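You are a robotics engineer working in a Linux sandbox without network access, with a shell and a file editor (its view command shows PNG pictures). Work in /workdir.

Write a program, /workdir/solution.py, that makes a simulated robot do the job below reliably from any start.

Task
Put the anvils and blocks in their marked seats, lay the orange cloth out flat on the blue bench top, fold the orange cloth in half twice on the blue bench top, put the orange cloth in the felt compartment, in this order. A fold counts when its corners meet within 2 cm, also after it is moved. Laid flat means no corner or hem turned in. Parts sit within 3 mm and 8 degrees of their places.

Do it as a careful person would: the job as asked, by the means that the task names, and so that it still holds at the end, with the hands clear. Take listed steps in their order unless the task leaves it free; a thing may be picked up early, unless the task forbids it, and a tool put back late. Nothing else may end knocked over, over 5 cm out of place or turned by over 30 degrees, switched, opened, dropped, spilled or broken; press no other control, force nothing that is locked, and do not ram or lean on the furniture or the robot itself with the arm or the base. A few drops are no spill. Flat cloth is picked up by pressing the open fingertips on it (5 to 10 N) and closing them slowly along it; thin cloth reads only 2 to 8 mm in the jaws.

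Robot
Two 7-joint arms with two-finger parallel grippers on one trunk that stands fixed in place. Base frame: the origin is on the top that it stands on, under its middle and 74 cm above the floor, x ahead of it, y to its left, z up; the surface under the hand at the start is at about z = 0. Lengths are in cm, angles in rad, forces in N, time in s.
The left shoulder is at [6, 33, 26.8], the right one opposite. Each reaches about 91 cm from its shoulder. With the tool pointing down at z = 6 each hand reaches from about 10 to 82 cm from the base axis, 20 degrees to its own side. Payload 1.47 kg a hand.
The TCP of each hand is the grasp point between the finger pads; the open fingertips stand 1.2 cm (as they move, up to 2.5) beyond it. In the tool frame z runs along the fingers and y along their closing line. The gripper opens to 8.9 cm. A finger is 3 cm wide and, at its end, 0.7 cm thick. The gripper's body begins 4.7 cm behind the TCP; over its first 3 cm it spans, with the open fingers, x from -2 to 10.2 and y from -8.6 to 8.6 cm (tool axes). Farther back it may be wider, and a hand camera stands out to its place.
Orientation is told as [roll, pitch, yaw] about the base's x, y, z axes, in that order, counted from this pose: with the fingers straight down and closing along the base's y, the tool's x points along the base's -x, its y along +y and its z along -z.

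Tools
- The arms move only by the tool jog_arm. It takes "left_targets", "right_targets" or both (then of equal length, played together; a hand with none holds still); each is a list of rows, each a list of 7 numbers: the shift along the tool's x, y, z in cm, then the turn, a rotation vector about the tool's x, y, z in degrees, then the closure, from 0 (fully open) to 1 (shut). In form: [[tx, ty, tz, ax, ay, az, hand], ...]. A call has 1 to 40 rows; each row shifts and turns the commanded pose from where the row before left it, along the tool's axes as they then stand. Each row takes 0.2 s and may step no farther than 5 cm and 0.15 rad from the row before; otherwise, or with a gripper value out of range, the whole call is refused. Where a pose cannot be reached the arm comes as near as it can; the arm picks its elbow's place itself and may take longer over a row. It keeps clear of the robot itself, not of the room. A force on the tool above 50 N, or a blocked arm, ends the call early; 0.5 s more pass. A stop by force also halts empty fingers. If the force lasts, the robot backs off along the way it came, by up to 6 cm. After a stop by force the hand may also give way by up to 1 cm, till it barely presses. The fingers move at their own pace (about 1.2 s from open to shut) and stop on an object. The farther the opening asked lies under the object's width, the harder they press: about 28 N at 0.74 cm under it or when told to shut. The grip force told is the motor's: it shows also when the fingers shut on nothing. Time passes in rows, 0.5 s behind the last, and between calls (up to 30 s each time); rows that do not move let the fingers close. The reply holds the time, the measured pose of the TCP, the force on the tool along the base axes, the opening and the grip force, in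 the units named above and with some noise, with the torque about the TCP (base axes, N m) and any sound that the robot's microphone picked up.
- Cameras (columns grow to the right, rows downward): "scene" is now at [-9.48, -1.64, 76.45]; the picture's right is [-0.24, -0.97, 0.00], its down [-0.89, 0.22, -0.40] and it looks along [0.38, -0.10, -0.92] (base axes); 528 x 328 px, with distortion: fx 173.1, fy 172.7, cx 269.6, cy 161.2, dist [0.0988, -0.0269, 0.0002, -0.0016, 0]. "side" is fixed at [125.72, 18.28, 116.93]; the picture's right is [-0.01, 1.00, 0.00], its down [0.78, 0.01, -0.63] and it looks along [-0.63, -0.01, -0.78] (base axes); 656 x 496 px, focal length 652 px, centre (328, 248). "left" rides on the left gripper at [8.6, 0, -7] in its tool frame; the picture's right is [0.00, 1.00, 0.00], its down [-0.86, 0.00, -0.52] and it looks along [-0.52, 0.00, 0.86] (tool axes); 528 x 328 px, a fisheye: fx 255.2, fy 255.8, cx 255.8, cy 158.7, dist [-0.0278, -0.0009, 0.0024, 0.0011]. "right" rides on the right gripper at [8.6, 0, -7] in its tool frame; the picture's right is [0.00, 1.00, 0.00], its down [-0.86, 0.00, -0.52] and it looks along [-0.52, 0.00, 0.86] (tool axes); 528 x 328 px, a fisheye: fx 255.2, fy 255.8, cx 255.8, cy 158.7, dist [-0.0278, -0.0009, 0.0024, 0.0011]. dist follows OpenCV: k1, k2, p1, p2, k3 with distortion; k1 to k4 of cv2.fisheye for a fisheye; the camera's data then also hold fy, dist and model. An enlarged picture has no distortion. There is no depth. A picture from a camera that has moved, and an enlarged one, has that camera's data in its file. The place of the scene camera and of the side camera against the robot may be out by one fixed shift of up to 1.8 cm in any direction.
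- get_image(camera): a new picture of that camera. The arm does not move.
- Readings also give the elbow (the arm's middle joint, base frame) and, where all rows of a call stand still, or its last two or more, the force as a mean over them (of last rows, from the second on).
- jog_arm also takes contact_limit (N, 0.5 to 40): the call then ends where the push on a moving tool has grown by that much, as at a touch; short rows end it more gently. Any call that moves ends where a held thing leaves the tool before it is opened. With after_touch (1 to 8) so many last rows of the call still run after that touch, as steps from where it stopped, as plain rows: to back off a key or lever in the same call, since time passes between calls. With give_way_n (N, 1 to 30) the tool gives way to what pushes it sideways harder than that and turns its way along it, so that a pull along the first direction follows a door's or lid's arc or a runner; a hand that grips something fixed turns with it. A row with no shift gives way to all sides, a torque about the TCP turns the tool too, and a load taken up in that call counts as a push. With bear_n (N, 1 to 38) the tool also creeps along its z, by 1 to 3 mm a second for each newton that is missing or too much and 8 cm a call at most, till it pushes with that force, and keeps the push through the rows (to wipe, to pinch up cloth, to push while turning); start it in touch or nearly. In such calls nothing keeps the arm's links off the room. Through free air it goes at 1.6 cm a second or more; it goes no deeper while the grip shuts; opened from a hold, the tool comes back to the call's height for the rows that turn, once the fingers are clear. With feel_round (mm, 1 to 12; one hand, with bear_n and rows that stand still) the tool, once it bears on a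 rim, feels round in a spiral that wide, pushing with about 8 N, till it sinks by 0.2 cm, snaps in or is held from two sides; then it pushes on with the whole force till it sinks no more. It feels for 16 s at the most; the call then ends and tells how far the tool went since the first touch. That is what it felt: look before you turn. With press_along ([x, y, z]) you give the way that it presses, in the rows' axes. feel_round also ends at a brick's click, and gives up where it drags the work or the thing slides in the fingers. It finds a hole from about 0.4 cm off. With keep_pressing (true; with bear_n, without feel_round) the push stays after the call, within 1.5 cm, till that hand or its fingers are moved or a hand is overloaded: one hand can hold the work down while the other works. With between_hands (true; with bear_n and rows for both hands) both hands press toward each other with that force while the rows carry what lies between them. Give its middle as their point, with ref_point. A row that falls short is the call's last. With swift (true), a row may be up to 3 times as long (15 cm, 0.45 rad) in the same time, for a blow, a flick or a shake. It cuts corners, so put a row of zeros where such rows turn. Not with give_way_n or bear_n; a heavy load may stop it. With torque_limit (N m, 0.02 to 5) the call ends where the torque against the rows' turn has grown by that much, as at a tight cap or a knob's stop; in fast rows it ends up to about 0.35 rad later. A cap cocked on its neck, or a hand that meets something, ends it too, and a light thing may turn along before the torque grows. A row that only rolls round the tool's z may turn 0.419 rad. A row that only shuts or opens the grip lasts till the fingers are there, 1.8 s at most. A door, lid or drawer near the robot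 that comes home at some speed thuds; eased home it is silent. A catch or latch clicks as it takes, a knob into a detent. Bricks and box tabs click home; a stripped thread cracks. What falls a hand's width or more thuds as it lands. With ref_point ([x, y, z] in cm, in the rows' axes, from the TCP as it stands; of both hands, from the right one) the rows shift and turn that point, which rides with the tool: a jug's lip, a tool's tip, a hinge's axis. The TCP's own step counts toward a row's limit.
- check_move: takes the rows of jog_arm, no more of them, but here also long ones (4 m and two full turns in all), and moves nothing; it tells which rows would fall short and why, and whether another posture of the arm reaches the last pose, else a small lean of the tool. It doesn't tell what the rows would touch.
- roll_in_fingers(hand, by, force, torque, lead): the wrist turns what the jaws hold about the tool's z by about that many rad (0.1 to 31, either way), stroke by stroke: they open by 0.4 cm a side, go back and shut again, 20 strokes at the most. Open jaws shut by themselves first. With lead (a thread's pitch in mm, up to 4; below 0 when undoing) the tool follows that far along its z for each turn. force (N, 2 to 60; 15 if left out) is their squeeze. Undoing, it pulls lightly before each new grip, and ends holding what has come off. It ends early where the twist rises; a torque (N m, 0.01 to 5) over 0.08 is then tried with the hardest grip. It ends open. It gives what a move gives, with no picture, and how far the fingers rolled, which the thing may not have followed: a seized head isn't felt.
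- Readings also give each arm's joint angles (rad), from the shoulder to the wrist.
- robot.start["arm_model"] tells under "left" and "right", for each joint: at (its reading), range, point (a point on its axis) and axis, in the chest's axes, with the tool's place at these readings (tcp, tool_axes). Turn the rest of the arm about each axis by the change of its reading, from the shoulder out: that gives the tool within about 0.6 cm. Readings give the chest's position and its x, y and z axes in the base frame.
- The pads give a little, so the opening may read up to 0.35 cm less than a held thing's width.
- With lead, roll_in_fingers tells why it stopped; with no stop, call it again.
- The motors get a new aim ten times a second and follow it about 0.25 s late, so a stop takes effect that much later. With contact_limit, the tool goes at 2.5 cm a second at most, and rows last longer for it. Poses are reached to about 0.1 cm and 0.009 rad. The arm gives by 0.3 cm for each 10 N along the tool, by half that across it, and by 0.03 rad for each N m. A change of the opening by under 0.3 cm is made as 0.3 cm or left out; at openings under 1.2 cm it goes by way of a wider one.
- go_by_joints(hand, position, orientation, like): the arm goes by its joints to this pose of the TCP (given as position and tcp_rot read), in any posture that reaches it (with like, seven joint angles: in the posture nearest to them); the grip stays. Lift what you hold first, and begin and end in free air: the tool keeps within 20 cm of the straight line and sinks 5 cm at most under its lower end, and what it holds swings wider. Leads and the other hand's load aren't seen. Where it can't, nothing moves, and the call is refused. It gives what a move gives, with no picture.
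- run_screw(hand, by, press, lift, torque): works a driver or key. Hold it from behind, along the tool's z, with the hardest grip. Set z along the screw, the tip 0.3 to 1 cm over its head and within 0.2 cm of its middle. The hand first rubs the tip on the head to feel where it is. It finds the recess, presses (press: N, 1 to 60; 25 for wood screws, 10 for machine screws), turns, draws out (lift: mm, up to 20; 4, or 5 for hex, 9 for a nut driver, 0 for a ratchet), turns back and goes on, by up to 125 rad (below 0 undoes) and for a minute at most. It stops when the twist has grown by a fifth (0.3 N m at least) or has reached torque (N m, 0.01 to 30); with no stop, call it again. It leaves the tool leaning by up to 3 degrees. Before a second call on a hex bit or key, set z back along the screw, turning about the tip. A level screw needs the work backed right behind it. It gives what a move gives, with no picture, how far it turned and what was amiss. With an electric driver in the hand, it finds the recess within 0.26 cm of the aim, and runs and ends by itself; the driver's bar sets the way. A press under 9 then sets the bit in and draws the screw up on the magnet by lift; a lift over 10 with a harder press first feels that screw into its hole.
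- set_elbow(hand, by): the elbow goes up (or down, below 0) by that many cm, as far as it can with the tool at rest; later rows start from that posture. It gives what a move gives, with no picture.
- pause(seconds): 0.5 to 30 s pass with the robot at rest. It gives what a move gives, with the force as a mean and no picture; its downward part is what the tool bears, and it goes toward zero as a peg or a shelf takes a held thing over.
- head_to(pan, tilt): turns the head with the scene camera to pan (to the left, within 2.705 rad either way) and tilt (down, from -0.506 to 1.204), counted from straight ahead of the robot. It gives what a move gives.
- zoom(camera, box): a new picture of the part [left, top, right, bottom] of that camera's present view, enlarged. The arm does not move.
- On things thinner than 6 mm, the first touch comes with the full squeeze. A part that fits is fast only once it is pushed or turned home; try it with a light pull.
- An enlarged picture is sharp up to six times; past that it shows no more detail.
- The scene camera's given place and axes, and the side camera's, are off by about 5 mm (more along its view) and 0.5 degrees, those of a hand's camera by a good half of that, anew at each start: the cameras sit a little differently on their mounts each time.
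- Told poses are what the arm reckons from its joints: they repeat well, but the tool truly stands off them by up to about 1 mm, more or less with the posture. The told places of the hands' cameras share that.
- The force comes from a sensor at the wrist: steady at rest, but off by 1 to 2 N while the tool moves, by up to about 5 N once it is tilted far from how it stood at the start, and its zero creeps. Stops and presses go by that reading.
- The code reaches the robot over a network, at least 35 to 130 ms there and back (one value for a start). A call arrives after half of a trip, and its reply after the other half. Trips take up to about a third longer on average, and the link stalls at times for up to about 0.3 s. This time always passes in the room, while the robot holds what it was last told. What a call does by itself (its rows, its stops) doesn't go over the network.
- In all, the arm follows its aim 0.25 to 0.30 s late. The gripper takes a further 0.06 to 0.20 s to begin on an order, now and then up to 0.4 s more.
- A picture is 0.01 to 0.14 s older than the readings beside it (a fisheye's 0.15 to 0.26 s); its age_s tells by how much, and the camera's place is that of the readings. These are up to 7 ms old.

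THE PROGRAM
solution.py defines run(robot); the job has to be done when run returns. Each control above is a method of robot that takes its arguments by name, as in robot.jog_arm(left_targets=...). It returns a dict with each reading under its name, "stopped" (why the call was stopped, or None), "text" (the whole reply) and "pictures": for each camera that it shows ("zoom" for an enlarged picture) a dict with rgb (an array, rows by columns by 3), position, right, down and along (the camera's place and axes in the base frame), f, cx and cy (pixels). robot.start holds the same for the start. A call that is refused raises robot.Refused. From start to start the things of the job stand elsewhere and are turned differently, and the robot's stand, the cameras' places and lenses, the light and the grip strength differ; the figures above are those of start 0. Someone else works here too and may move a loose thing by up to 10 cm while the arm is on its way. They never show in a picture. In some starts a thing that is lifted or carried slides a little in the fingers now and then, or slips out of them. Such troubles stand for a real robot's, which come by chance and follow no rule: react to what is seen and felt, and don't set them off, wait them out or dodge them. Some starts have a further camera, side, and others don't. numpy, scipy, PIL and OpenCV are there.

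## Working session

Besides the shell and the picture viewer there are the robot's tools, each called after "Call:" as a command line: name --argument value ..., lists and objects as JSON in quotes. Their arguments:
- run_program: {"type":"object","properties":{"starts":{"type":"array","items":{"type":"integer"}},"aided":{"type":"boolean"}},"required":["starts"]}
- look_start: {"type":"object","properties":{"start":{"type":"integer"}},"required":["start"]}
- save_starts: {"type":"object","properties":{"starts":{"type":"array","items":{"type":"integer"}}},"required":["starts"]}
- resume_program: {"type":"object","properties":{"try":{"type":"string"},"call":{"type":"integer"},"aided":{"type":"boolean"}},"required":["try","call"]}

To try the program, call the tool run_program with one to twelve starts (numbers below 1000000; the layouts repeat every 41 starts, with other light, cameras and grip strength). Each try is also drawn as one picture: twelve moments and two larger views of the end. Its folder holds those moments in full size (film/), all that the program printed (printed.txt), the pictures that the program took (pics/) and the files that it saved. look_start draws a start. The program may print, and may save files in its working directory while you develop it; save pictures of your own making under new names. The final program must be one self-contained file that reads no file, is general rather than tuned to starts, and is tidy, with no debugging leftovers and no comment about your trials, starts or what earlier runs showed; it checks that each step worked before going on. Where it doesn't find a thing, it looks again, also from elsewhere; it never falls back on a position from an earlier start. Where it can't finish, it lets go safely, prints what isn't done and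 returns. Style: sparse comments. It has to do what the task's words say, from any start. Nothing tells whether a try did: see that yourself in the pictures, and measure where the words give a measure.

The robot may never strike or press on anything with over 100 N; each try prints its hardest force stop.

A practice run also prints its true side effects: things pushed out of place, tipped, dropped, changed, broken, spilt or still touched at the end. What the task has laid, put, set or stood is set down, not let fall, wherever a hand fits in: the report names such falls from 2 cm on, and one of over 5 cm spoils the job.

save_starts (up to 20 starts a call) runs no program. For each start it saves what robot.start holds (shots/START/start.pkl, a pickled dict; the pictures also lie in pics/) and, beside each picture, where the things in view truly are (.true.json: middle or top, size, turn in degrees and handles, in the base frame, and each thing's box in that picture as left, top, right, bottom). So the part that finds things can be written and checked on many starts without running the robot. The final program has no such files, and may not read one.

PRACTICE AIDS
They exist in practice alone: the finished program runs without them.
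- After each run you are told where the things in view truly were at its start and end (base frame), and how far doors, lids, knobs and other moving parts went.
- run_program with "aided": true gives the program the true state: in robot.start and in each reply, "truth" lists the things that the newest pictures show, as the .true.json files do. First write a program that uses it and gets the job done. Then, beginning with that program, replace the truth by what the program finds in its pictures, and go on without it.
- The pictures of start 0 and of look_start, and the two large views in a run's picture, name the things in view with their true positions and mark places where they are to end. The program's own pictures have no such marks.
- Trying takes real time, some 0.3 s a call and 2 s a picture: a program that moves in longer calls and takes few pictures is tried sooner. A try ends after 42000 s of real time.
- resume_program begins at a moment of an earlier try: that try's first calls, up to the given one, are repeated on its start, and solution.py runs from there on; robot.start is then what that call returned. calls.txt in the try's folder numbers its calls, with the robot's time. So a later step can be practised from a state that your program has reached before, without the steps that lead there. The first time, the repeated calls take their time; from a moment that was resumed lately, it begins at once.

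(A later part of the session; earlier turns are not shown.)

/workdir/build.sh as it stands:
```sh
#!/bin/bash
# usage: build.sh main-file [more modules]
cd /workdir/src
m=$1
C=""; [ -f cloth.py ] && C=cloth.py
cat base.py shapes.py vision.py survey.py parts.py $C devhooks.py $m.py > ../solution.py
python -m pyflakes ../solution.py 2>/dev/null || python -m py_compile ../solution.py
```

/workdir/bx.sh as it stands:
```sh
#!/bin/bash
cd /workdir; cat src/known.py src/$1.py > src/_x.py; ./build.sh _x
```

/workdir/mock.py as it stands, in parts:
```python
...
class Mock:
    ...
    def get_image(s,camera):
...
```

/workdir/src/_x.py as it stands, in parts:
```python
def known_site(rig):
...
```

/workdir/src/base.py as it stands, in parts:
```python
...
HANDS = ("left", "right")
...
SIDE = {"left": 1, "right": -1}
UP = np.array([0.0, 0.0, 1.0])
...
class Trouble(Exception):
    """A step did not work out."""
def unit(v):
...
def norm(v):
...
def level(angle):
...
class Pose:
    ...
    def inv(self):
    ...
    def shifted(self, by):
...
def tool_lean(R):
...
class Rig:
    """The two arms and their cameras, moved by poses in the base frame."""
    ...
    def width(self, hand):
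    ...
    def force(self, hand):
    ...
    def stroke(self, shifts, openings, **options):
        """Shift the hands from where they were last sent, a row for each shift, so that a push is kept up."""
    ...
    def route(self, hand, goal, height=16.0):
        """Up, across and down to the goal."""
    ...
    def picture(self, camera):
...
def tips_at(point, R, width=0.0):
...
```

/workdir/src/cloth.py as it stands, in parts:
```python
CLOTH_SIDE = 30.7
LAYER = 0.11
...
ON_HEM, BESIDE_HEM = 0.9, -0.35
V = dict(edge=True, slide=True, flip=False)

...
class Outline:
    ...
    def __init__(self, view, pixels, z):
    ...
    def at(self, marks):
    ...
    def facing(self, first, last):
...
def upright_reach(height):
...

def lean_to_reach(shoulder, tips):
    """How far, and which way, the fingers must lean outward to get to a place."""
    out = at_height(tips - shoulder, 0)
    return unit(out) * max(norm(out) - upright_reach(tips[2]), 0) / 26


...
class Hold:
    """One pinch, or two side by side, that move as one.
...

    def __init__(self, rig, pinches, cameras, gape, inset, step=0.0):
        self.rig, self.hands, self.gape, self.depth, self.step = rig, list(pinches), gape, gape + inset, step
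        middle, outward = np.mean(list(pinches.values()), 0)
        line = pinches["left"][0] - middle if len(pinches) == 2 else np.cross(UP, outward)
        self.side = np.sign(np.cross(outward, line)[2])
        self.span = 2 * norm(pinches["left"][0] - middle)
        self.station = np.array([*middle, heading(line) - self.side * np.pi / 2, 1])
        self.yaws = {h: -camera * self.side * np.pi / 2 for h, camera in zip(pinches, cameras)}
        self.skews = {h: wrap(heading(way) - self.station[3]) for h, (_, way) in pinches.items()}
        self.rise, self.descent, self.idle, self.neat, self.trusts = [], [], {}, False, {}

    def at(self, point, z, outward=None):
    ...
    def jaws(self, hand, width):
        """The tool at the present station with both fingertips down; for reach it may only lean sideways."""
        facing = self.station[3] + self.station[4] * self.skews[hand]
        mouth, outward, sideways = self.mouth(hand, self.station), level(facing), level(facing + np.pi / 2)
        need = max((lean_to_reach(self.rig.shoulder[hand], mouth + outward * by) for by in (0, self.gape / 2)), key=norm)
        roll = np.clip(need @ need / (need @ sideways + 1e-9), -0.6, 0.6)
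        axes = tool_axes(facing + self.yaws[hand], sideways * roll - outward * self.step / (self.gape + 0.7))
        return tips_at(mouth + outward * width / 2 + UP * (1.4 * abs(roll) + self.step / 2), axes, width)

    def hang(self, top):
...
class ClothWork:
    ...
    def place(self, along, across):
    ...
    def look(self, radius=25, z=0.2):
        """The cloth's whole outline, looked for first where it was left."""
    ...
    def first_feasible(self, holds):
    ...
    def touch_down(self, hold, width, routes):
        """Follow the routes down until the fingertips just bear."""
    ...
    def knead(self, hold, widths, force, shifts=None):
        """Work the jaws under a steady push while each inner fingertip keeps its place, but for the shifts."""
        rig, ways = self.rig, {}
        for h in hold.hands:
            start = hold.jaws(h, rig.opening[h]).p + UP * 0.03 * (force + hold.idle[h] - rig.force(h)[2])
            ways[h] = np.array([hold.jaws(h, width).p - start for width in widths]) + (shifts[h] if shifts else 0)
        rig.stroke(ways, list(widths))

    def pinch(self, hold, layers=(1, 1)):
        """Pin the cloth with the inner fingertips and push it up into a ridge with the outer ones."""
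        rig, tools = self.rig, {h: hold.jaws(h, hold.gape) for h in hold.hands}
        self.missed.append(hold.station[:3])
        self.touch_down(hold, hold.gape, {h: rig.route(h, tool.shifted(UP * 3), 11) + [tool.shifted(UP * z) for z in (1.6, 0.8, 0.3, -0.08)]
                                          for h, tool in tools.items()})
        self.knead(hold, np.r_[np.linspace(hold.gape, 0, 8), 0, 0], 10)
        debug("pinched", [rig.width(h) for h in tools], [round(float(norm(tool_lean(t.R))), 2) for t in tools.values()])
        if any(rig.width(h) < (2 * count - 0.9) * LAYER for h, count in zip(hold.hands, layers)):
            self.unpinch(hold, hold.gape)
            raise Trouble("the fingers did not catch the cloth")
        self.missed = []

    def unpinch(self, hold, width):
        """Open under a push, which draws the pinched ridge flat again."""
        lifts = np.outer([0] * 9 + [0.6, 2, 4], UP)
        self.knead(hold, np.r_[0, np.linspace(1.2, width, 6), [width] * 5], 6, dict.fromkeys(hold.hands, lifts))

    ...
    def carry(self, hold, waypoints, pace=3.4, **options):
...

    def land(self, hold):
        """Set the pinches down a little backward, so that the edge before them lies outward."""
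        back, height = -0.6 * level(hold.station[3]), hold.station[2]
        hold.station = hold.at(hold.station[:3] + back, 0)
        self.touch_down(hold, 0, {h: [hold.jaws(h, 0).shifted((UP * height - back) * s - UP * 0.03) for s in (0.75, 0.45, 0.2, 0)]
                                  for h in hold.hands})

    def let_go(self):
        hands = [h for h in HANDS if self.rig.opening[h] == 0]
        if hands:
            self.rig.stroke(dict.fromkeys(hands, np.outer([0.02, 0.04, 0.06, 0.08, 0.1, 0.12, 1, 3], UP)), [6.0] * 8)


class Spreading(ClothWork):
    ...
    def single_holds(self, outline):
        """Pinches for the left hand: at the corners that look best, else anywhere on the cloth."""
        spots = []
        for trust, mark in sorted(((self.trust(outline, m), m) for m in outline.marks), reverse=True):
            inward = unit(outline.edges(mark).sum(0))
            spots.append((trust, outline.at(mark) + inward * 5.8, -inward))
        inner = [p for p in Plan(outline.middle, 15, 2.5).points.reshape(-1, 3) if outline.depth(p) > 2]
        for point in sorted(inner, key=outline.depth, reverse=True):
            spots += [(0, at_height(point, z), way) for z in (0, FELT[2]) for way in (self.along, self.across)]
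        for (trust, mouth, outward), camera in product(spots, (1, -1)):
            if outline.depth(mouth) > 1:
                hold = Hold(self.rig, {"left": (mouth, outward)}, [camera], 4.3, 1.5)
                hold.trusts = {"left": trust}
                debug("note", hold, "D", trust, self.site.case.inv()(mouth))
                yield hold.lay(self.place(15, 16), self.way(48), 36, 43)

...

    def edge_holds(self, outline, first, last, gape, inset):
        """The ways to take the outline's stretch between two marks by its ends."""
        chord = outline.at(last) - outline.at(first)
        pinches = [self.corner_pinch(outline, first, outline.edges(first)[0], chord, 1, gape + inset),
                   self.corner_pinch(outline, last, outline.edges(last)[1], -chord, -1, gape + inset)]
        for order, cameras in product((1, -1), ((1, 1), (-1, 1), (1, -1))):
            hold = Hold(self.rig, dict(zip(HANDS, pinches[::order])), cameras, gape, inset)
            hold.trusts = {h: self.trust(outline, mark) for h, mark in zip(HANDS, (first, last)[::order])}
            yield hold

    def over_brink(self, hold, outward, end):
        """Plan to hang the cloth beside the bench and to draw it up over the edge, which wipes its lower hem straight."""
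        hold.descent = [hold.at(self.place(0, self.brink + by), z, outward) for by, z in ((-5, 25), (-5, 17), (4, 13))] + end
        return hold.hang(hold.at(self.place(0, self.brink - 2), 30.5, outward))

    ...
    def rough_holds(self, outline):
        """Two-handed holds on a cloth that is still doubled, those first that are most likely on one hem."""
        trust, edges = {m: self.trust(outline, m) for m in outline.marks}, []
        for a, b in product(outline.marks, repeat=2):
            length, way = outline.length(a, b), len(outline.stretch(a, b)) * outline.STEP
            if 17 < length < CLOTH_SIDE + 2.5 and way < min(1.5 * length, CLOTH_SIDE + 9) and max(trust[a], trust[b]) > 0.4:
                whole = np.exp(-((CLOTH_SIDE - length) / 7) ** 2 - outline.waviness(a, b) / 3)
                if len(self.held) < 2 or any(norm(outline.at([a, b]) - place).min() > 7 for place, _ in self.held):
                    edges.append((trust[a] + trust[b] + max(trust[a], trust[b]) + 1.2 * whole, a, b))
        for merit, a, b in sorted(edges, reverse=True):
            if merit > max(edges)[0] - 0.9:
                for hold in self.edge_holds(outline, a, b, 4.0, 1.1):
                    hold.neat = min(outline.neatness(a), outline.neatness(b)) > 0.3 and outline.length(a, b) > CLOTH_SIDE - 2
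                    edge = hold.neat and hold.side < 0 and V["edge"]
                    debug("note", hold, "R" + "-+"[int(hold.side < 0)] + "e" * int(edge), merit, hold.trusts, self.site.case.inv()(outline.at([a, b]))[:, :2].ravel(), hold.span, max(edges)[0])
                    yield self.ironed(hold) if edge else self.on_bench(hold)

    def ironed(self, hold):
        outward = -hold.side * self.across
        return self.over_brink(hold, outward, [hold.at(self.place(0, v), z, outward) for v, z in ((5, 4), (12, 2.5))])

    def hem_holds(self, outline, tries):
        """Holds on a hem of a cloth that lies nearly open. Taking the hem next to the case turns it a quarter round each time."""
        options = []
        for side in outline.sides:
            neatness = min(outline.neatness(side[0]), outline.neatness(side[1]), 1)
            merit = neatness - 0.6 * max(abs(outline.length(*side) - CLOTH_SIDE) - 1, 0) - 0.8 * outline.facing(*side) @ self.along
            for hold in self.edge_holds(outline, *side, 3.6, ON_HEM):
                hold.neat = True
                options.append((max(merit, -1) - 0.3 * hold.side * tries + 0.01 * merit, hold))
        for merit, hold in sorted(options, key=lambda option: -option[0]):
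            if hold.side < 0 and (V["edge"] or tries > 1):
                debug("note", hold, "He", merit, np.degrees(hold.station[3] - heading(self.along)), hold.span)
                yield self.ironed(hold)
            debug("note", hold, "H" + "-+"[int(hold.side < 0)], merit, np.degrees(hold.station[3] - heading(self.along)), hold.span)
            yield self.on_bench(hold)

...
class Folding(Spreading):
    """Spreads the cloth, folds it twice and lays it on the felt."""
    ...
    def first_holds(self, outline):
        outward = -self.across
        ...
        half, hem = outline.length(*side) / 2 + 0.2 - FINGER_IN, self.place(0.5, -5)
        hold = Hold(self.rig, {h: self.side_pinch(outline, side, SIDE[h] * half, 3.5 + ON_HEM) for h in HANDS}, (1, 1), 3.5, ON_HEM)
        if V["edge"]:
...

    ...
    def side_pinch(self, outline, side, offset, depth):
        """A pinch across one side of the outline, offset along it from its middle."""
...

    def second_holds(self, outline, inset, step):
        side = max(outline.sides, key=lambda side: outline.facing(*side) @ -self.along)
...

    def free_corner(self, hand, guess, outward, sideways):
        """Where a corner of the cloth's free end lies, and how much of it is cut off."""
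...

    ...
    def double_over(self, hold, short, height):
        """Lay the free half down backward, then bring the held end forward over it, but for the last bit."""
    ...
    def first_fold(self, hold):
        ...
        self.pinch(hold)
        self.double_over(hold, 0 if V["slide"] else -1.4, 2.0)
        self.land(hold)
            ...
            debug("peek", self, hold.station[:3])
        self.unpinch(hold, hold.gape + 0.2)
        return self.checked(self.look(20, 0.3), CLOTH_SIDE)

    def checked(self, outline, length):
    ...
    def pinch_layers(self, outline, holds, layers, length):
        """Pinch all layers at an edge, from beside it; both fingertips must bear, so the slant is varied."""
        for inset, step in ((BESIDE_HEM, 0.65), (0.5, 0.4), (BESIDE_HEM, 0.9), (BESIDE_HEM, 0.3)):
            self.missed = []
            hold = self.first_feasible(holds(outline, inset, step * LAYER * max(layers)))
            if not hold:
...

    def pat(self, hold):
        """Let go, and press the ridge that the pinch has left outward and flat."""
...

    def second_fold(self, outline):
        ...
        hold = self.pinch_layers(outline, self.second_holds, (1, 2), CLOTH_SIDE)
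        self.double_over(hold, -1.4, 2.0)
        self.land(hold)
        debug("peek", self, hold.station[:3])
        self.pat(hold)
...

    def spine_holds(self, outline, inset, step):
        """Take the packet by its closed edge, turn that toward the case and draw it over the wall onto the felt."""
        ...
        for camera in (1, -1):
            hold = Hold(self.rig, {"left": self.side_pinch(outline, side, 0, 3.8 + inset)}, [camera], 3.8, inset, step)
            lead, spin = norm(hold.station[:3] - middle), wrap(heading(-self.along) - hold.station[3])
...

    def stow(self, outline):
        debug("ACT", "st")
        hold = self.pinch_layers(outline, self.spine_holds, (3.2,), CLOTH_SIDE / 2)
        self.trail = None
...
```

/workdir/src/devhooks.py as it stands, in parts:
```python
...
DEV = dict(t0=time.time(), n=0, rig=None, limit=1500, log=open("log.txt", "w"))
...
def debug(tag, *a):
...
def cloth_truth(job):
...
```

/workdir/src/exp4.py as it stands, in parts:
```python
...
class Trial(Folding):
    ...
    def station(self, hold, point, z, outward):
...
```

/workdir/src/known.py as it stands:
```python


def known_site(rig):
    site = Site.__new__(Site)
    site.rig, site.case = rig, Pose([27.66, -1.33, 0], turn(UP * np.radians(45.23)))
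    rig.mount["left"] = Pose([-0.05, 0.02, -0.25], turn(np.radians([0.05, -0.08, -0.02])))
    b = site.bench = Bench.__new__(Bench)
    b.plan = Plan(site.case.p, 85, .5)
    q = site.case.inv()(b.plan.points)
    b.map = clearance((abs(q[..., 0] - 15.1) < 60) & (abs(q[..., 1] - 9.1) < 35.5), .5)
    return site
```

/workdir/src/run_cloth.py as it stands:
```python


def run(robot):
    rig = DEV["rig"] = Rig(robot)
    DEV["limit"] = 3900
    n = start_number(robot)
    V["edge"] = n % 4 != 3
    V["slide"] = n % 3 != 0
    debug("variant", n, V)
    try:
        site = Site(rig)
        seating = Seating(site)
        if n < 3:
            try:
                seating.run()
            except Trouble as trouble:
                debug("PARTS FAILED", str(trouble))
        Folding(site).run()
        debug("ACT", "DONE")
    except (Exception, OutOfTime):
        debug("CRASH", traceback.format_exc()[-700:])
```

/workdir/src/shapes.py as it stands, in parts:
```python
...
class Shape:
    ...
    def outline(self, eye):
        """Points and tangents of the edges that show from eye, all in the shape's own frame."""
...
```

View /workdir/pics/m.png

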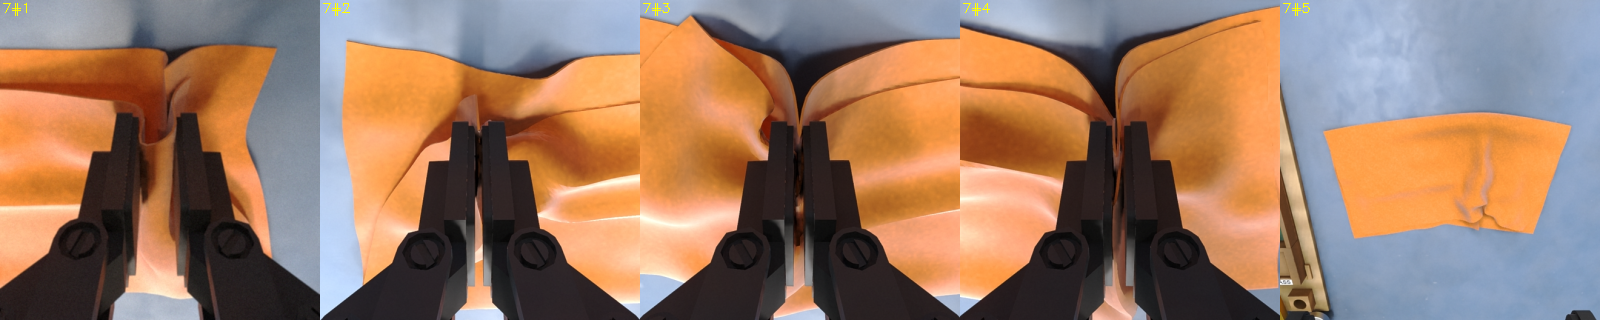

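```bash
cd /workdir
for s in 5 7 9; do grep -v " jog:" runs/010_start$s/log.txt | grep -B5 FOLDED | grep "pinched\|peek\|look" | sed 's/np.float64//g'| cut -c1-220; echo; done; cat runs/0{08,10}_start*/log.txt | grep pinched | grep -o "[0-9]\.[0-9]*" | sort -n | awk '$1>0.5' | tr '\n' ' '
```

```text
[314 3004] pinched: {'left': 0.2, 'right': 0.2}
[317 3047] peek: #32 {'left': 0.2, 'right': 0.2} ([[47.1, -17.8, 4.4], [45.5, -18.9, 3.8], [14.1, -18.5, 4.8], [17.8, -18.2, 5.8]], 19.2, 0.09)
[321 3102] peek: #33 {'left': 0.2, 'right': 0.2} ([[46.8, -8.3, 1.0], [44.8, -9.0, 2.1], [13.9, -7.1, 0.1], [17.9, -6.5, 0.9]], 2.1, 0.47)
[328 3143] look: #34 490.70 [13.48 32.41 14.4  31.72] 1.73 ([[46.4, -8.4, 1.0], [44.4, -9.1, 2.1], [13.6, -6.3, 0.1], [17.7, -5.8, 0.8]], 2.1, 0.51)

[141 1198] pinched: {'left': 0.21, 'right': 0.17}
[143 1230] peek: #11 {'left': 0.21, 'right': 0.17} ([[46.9, -19.2, 4.0], [16.1, -18.7, 4.0], [13.6, -16.7, 5.8], [45.0, -17.4, 3.8]], 19.0, 0.11)
[146 1269] peek: #12 {'left': 0.21, 'right': 0.17} ([[46.7, -9.5, 0.1], [15.6, -9.7, 0.1], [13.0, -5.1, 0.1], [44.5, -9.2, 0.1]], 2.6, 0.5)
[153 1318] look: #13 486.25 [14.9  30.73 14.4  30.66] 1.94 ([[46.5, -9.6, 0.1], [15.1, -8.8, 0.1], [13.0, -4.5, 0.1], [44.3, -9.2, 0.1]], 2.0, 0.52)
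[167 1441] pinched: {'left': 0.21, 'right': 0.21}
[170 1490] peek: #14 {'left': 0.21, 'right': 0.21} ([[30.2, -13.1, 3.8], [30.5, -11.4, 3.5], [37.4, 1.1, 0.1], [41.2, 0.7, 0.1]], 19.5, 0.13)
[173 1554] peek: #15 {'left': 0.21, 'right': 0.21} ([[25.7, -8.0, 0.1], [26.8, -5.1, 0.1], [37.9, 4.7, 0.1], [39.0, 8.3, 0.1]], 3.7, 0.34)
[182 1640] look: #16 332.01 [16.61 15.17 19.66 16.05] 5.56 ([[25.6, -7.7, 0.1], [27.0, -5.1, 0.1], [38.1, 4.5, 0.1], [39.0, 8.4, 0.1]], 3.7, 0.37)
[185 1649] look: #17 339.23 [14.9  23.23 17.1  16.81] 2.65 ([[25.6, -7.7, 0.1], [27.0, -5.1, 0.1], [38.1, 4.5, 0.1], [39.0, 8.4, 0.1]], 3.7, 0.37)

[225 2095] pinched: {'left': 0.2, 'right': 0.08}
[228 2132] peek: #17 {'left': 0.2, 'right': 0.08} ([[45.0, -16.0, 4.1], [47.7, -18.7, 4.3], [18.1, -17.0, 0.1], [14.7, -16.8, 6.1]], 19.2, 0.1)
[231 2179] peek: #18 {'left': 0.2, 'right': 0.08} ([[44.6, -3.7, 0.1], [47.9, -8.6, 0.1], [18.5, -14.6, 0.1], [14.6, -6.9, 0.1]], 2.2, 0.54)
[237 2226] look: #19 528.49 [18.13 29.75 13.98 31.79] 2.45 ([[44.1, -3.8, 0.1], [47.2, -9.1, 0.1], [17.2, -12.7, 0.1], [13.9, -4.9, 0.1]], 1.8, 0.55)
[352 3329] pinched: {'left': 0.2, 'right': 0.2}
[355 3366] peek: #31 {'left': 0.2, 'right': 0.2} ([[47.3, -16.8, 5.8], [43.3, -16.2, 2.9], [13.1, -19.9, 6.0], [16.8, -17.4, 2.6]], 19.3, 0.11)
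[358 3402] peek: #32 {'left': 0.2, 'right': 0.2} ([[47.9, -6.9, 0.4], [42.7, -9.1, 0.1], [13.1, -7.6, 0.2], [17.1, -10.5, 0.1]], 2.2, 0.51)
[365 3445] look: #33 499.21 [16.06 24.79 16.77 31.35] 4.41 ([[47.9, -6.9, 0.4], [42.7, -9.1, 0.1], [13.1, -7.6, 0.1], [17.2, -10.5, 0.1]], 1.6, 0.52)

0.52 0.53 0.53 0.53 0.53 0.57 0.6 0.6 0.6 0.6 0.6 0.6 0.6 0.6 0.6 0.6 0.6 0.64 0.64 0.65 0.65 0.67 0.68 0.68 0.69 0.7 0.7 0.7 0.7 0.7 0.7 0.7 0.7 0.7 0.75 0.76 0.76 0.79 0.8 0.8 0.8 0.8 0.8 0.8 0.8 0.8 0.81 0.81 0.83 0.84 0.84 0.9 0.9 0.9 0.9 0.9 0.9 0.9 0.96 1. 1. 1. 1. 1. 1. 1. 1.03 1.05 1.09 1.09 1.1 1.1 1.1 1.1 1.1 1.1 1.1 1.12 1.12 1.15 1.2 1.2 1.2 1.2 1.2 1.2 1.2 1.2 1.23 1.3 1.3 1.3 1.3 1.3 1.3 1.3 1.3 1.4 1.4 1.4 1.4 1.4 1.4 1.4 1.4 1.4 1.4 1.5 1.5 1.5 1.5 1.5 1.5 1.5 1.5 1.5 1.5 1.5 1.5 1.6 1.6 1.6 1.6 1.6 1.6 1.6 1.63 1.7 1.7 1.7 1.7 1.7 1.7 1.7 1.7 1.7 1.7 1.7 1.7 1.8 1.8 1.8 1.8 1.8 1.8 1.8 1.8 1.8 1.8 1.8 1.9 1.9 1.9 1.9 1.9 1.9 1.9 1.9 1.9 2. 2. 2. 2. 2. 2. 2. 2. 2. 2. 2.1 2.1 2.1 2.1 2.1 2.1 2.2 2.2 2.2 2.2 2.2 2.2 2.2 2.2 2.2 2.3 2.3 2.3 2.3 2.3 2.4 2.4 2.4 2.4 2.4 2.5 2.5 2.5 2.5 2.5 2.5 2.6 2.6 2.6 2.6 2.6 2.6 2.6 2.7 2.7 2.7 2.7 2.7 2.7 2.8 2.8 2.8 2.9 2.9 2.9 2.9 3. 3. 3.1 3.1 3.2 3.2 3.2 3.2 3.3 3.3 3.4 3.4 3.5 3.6 3.6 3.6 3.6 3.6 3.64 3.64 3.67 3.7 3.73 3.73 3.73 3.73 3.76 3.8 3.8 3.8 3.9 3.9 3.9 3.96 3.96 4. 4.2 4.2 4.4 4.4 4.4 4.4 4.4 4.5 4.6 4.6 4.7 4.7 4.7 4.7 4.9 5. 5.1 5.2 5.4 5.4 5.6 5.6 5.7 5.7 5.7 5.9 6. 6.1 6.2 6.2 6.2 6.4 6.5 6.5 6.5 6.5 6.6 6.7 6.8 6.8 6.8 7. 7. 7. 7.6 7.7 7.7 7.7 7.8 7.9 8. 8.3 8.4 8.5 8.5 8.6 8.8 8.8 8.8 8.9 9.3 
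```

```bash
cd /workdir; grep -v " jog:" runs/011_start7/log.txt | sed 's/np.float64//g' | cut -c1-200 | tail -9; python - <<'E'
s=open('src/cloth.py').read()
s=s.replace('V = dict(edge=True, slide=True, flip=False)','V = dict(edge=True, two=False, gape=6.5)')
s=s.replace('''    def __init__(self, rig, pinches, cameras, gape, inset, step=0.0):
        self.rig, self.hands, self.gape, self.depth, self.step = rig, list(pinches), gape, gape + inset, step
''','''    def __init__(self, rig, pinches, cameras, gape, sweep=1, step=0.0):
        self.rig, self.hands, self.gape, self.sweep, self.step = rig, list(pinches), gape, sweep, step
        self.depth = gape + ON_HEM
''')
s=s.replace("mouth + outward * by) for by in (0, self.gape / 2)), key=norm)","mouth + outward * by, 0.7) for by in (0, self.sweep * self.gape / 2)), key=norm)")
s=s.replace("def lean_to_reach(shoulder, tips):","def lean_to_reach(shoulder, tips, stretch=0.0):").replace("upright_reach(tips[2]), 0) / 26","upright_reach(tips[2]) - stretch, 0) / 26")
s=s.replace("tips_at(mouth + outward * width / 2 +","tips_at(mouth + outward * self.sweep * width / 2 +")
s=s.replace("[camera], 4.3, 1.5)","[camera], 4.3)").replace("cameras, gape, inset)\n            hold.trusts","cameras, gape)\n            hold.trusts")
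s=s.replace("def edge_holds(self, outline, first, last, gape, inset):","def edge_holds(self, outline, first, last, gape):").replace("gape + inset),","gape + ON_HEM),").replace("-1, gape + inset)]","-1, gape + ON_HEM)]")
s=s.replace("a, b, 4.0, 1.1)","a, b, 4.0)").replace("*side, 3.6, ON_HEM)","*side, 3.5)").replace("(1, 1), 3.5, ON_HEM)","(1, 1), 3.5)").replace("[camera], 3.8, inset, step)","[camera], 3.8, step=step)")
# press stiffness
s=s.replace("UP * 0.03 * (force + hold.idle[h]","UP * 0.05 * (force + hold.idle[h]").replace("[width] * 5], 6,","[width] * 5], 5,")
a=s.index('    def pinch(self, hold, layers'); b=s.index('    def unpinch')
s=s[:a]+'''    def pinch(self, hold, least=1.1):
        """Press the open fingertips on the cloth and close them along it, so that it rises between them in a ridge."""
        rig, tools = self.rig, {h: hold.jaws(h, hold.gape) for h in hold.hands}
        self.missed.append(hold.station[:3])
        self.touch_down(hold, hold.gape, {h: rig.route(h, tool.shifted(UP * 3), 11) + [tool.shifted(UP * z) for z in (1.6, 0.8, 0.3, -0.08)]
                                          for h, tool in tools.items()})
        self.knead(hold, np.r_[np.linspace(hold.gape, 0, int(2 * hold.gape) + 1), 0, 0], 9)
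        debug("closed", [(rig.width(h), rig.force(h)[2]) for h in tools])
        rig.stroke(dict.fromkeys(tools, np.outer([0.4, 1.0, 1.7], UP)), [0] * 3)
        hold.station[2] += 1.2
        debug("pinched", [rig.width(h) for h in tools], [round(float(norm(tool_lean(t.R))), 2) for t in tools.values()])
        if min(rig.width(h) for h in tools) < least * LAYER:
            self.land(hold, 0)
            self.unpinch(hold, hold.gape)
            raise Trouble("the fingers did not catch the cloth")
        self.missed = []

'''+s[b:]
s=s.replace("self.missed.append(hold.station[:3])","self.missed.append(hold.station[:3].copy())")
a=s.index('    def land(self, hold)'); b=s.index('    def let_go(self):')
s=s[:a]+'''    def land(self, hold, back=0.6):
        """Set the pinches down a little backward, so that the edge before them lies outward."""
        way = UP * (hold.station[2] - hold.ground) + back * level(hold.station[3])
        hold.station = hold.station - np.r_[way, 0, 0]
        self.touch_down(hold, 0, {h: [hold.jaws(h, 0).shifted(way * s - UP * 0.03) for s in (0.75, 0.45, 0.2, 0)] for h in hold.hands})

'''+s[b:]
s=s.replace("        self.span = 2 * norm(pinches[\"left\"][0] - middle)\n","        self.span, self.ground = 2 * norm(pinches[\"left\"][0] - middle), middle[2]\n")
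a=s.index('    def second_holds'); b=s.index('    def free_corner')
s=s[:a]+'''    def second_holds(self, outline, gape, shift):
        """Take the strip across its middle, so that its halves hang together, and lay them down as one."""
        near, far = (max(outline.sides, key=lambda side: outline.facing(*side) @ way) for way in (-self.along, self.along))
        pinches = {}
        for h in HANDS[:1 + V["two"]]:
            ends = [self.side_pinch(outline, side, sense * SIDE[h] * 6.05 * V["two"], 0) for side, sense in ((near, -1), (far, 1))]
            outward = unit(ends[0][1] - ends[1][1])
            pinches[h] = (ends[0][0] + ends[1][0]) / 2 + outward * shift, outward
        hold = Hold(self.rig, pinches, (1, -1), gape, sweep=0)
        bend = [hold.at(self.place(-7, -5) + 7 * self.way(a), 1.5, self.way(a + 90)) for a in range(0, 91, 15)]
        self.over_brink(hold, self.across, (CLOTH_SIDE - gape) / 2, bend + [hold.at(self.place(-11, 2), 0.9, -self.along)])
        yield hold

'''+s[b:]
s=s.replace('''    def over_brink(self, hold, outward, end):''','''    def over_brink(self, hold, outward, drop, end):''')
s=s.replace('''        hold.descent = [hold.at(self.place(0, self.brink + by), z, outward) for by, z in ((-5, 25), (-5, 17), (4, 13))] + end
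        return hold.hang(hold.at(self.place(0, self.brink - 2), 30.5, outward))''','''        hold.descent = [hold.at(self.place(0, self.brink + by), z, outward) for by, z in ((-5, drop), (-5, drop - 8), (4, 0.7 * drop - 5))] + end
        return hold.hang(hold.at(self.place(0, self.brink - 2), drop + 4, outward))''')
s=s.replace("self.over_brink(hold, outward, [","self.over_brink(hold, outward, CLOTH_SIDE - hold.depth, [")
a=s.index('        self.double_over(hold, 0 if V'); b=s.index('        self.unpinch(hold, hold.gape + 0.2)')
s=s[:a]+'''        self.double_over(hold, -1.4, 2.0)
        self.land(hold)
'''+s[b:]
a=s.index('    def pat(self, hold)'); b=s.index('    def spine_holds')
s=s[:a]+'''    def drop_ridge(self, hold):
        """Open so that the pinched ridge falls forward."""
        way = [level(hold.station[3]) * a + UP * z for a, z in ((0.01, 0), (0.2, 0), (0.8, 0), (1.6, 0), (2.4, 0.1), (3.2, 0.4), (4, 1.4), (4.3, 4))]
        self.rig.stroke(dict.fromkeys(hold.hands, way), [4.5] * len(way))

    def second_fold(self, outline):
        debug("ACT", "f2")
        hold = self.first_feasible(self.second_holds(outline, V["gape"], 0))
        self.pinch(hold, 2.3)
        debug("hand", dict(keep=1, view=self.rig.picture("left")), self.site.case.inv()(hold.station[:3]), cloth_truth(self))
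        self.carry(hold, hold.rise[:-1])
        self.carry(hold, hold.rise[-1:] + hold.descent[:4], 2.8)
        self.carry(hold, hold.descent[4:])
        self.drop_ridge(hold)
        self.trail = -level(hold.station[3])
        self.last_seen = hold.station[:3] + 5 * self.trail
        return self.checked(self.look(14, 0.5), CLOTH_SIDE / 2)

'''+s[b:]
s=s.replace("step * LAYER * max(layers)","step * LAYER * 4").replace("self.spine_holds, (3.2,),","self.spine_holds, 4,").replace("((BESIDE_HEM, 0.65), (0.5, 0.4), (BESIDE_HEM, 0.9), (BESIDE_HEM, 0.3))","((BESIDE_HEM, 0.9), (BESIDE_HEM, 0.6))")
open('src/cloth.py','w').write(s)
E
cat > src/exp7.py <<'E'


def run(robot):
    rig = DEV["rig"] = Rig(robot)
    DEV["limit"] = 1200
    robot.start["pictures"]["side"] = robot.get_image(camera="side")["pictures"]["side"]
    try:
        job = Folding(known_site(rig))
        job.last_seen = job.site.case([32, 2, 0])
        job.stow(job.second_fold(job.look(20, 0.3)))
    except (Exception, OutOfTime):
        debug("CRASH", traceback.format_exc()[-900:])
E
sed -i '/V\["slide"\]/d' src/run_cloth.py; ./build.sh run_cloth; python mock.py 4 >/dev/null; grep -v " jog:\|peek\|down:" /tmp/mock/log.txt | cut -c1-350 | tail -12; ./bx.sh exp7
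```

```text
[174 1464] peek: #14 ([[39.2, 5.9, 0.4], [38.8, 6.1, 1.5], [35.7, 12.7, 1.3], [36.9, 13.8, 0.1]], 2.5, 0.26)
[181 1498] pressed: {'left': ([-0.1,  1.1,  2. ]), 'right': ([0.4, 0.4, 3. ])} {'left': (-0.1), 'right': (0.4)}
[185 1553] pinched: {'left': 0.23, 'right': 1.07}
[185 1556] hand: #15 left ([[41.4, 6.6, 0.4], [40.0, 6.6, 1.2], [35.8, 13.5, 1.1], [38.9, 14.6, 0.1]], 3.3, 0.25)
[188 1596] peek: #16 {'left': 0.23, 'right': 1.07} ([[22.3, 4.6, 0.4], [20.8, 4.6, 1.3], [17.7, 12.0, 0.9], [20.9, 12.8, 0.1]], 9.3, 0.19)
[190 1630] peek: #17 {'left': 0.23, 'right': 1.07} ([[10.0, 3.2, 3.1], [8.0, 3.5, 2.9], [6.0, 11.3, 3.1], [9.4, 12.0, 1.9]], 4.9, 0.24)
[206 1703] look: #18 262.26 [14.61 15.78 14.77 17.24] 4.74 ([[10.0, 3.2, 3.1], [8.0, 3.5, 2.9], [6.1, 11.4, 3.0], [9.5, 12.0, 1.9]], 4.1, 0.27)
[206 1703] STOWED: ('ERR', 9.01)
[206 1705] peek: #19 ([[10.0, 3.2, 3.1], [8.0, 3.5, 2.9], [6.1, 11.4, 3.0], [9.5, 12.0, 1.9]], 4.1, 0.27)
[161 2] pinched: [0.42] [0.0]
[161 2] hand: #18 [33.83  2.78  1.2 ] None
[183 2] look: #22 227.66 [[15.0, 15.1, 14.7, 14.8], [0.1, 0.2, 0.1, 0.3], [1.6, 1.6, 1.6, 1.8]] None
[186 2] look: #23 230.01 [[15.1, 15.0, 15.0, 14.9], [0.2, 0.1, 0.1, 0.2], [1.7, 1.7, 1.7, 1.7]] None
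[186 2] FOLDED: None
[186 2] ACT: st
[196 3] closed: [(0.8, np.float64(12.907225485210887))]
[197 3] pinched: [0.8] [0.09]
[213 3] look: #26 196.14 [[13.9, 13.9, 13.9, 13.8], [0.1, 0.1, 0.1, 0.0], [1.6, 1.7, 1.7, 1.6]] None
[213 3] FOLDED: None
[213 3] STOWED: [7.04 7.9  1.8 ] None
[213 3] ACT: DONE
```

```bash
cd /workdir; ls; wc -l src/*.py; cat build.sh bx.sh
```

```text
__pycache__
a.txt
b.txt
build.sh
bx.sh
cal.pkl
dev.py
helds.py
looks.py
mock.py
mock4.py
mont.py
pics
runs
seq.py
shots
solution.py
src
start0
t1.py
t10.py
t11.py
t12.py
t13.py
t2.py
t3.py
t4.py
t5.py
t6.py
t7.py
t8.py
t9.py
tab.py
tops.py
truths.py
    25 src/_x.py
   302 src/base.py
   631 src/cloth.py
    93 src/devhooks.py
    44 src/exp1.py
    21 src/exp2.py
    17 src/exp3.py
   132 src/exp4.py
    59 src/exp5.py
    50 src/exp6.py
    12 src/exp7.py
    13 src/known.py
   321 src/parts.py
    20 src/run_cloth.py
    10 src/run_parts.py
    25 src/run_res.py
   168 src/shapes.py
   269 src/survey.py
   181 src/vision.py
  2393 total
#!/bin/bash
# usage: build.sh main-file [more modules]
cd /workdir/src
m=$1
C=""; [ -f cloth.py ] && C=cloth.py
cat base.py shapes.py vision.py survey.py parts.py $C devhooks.py $m.py > ../solution.py
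python -m pyflakes ../solution.py 2>/dev/null || python -m py_compile ../solution.py
#!/bin/bash
cd /workdir; cat src/known.py src/$1.py > src/_x.py; ./build.sh _x
```

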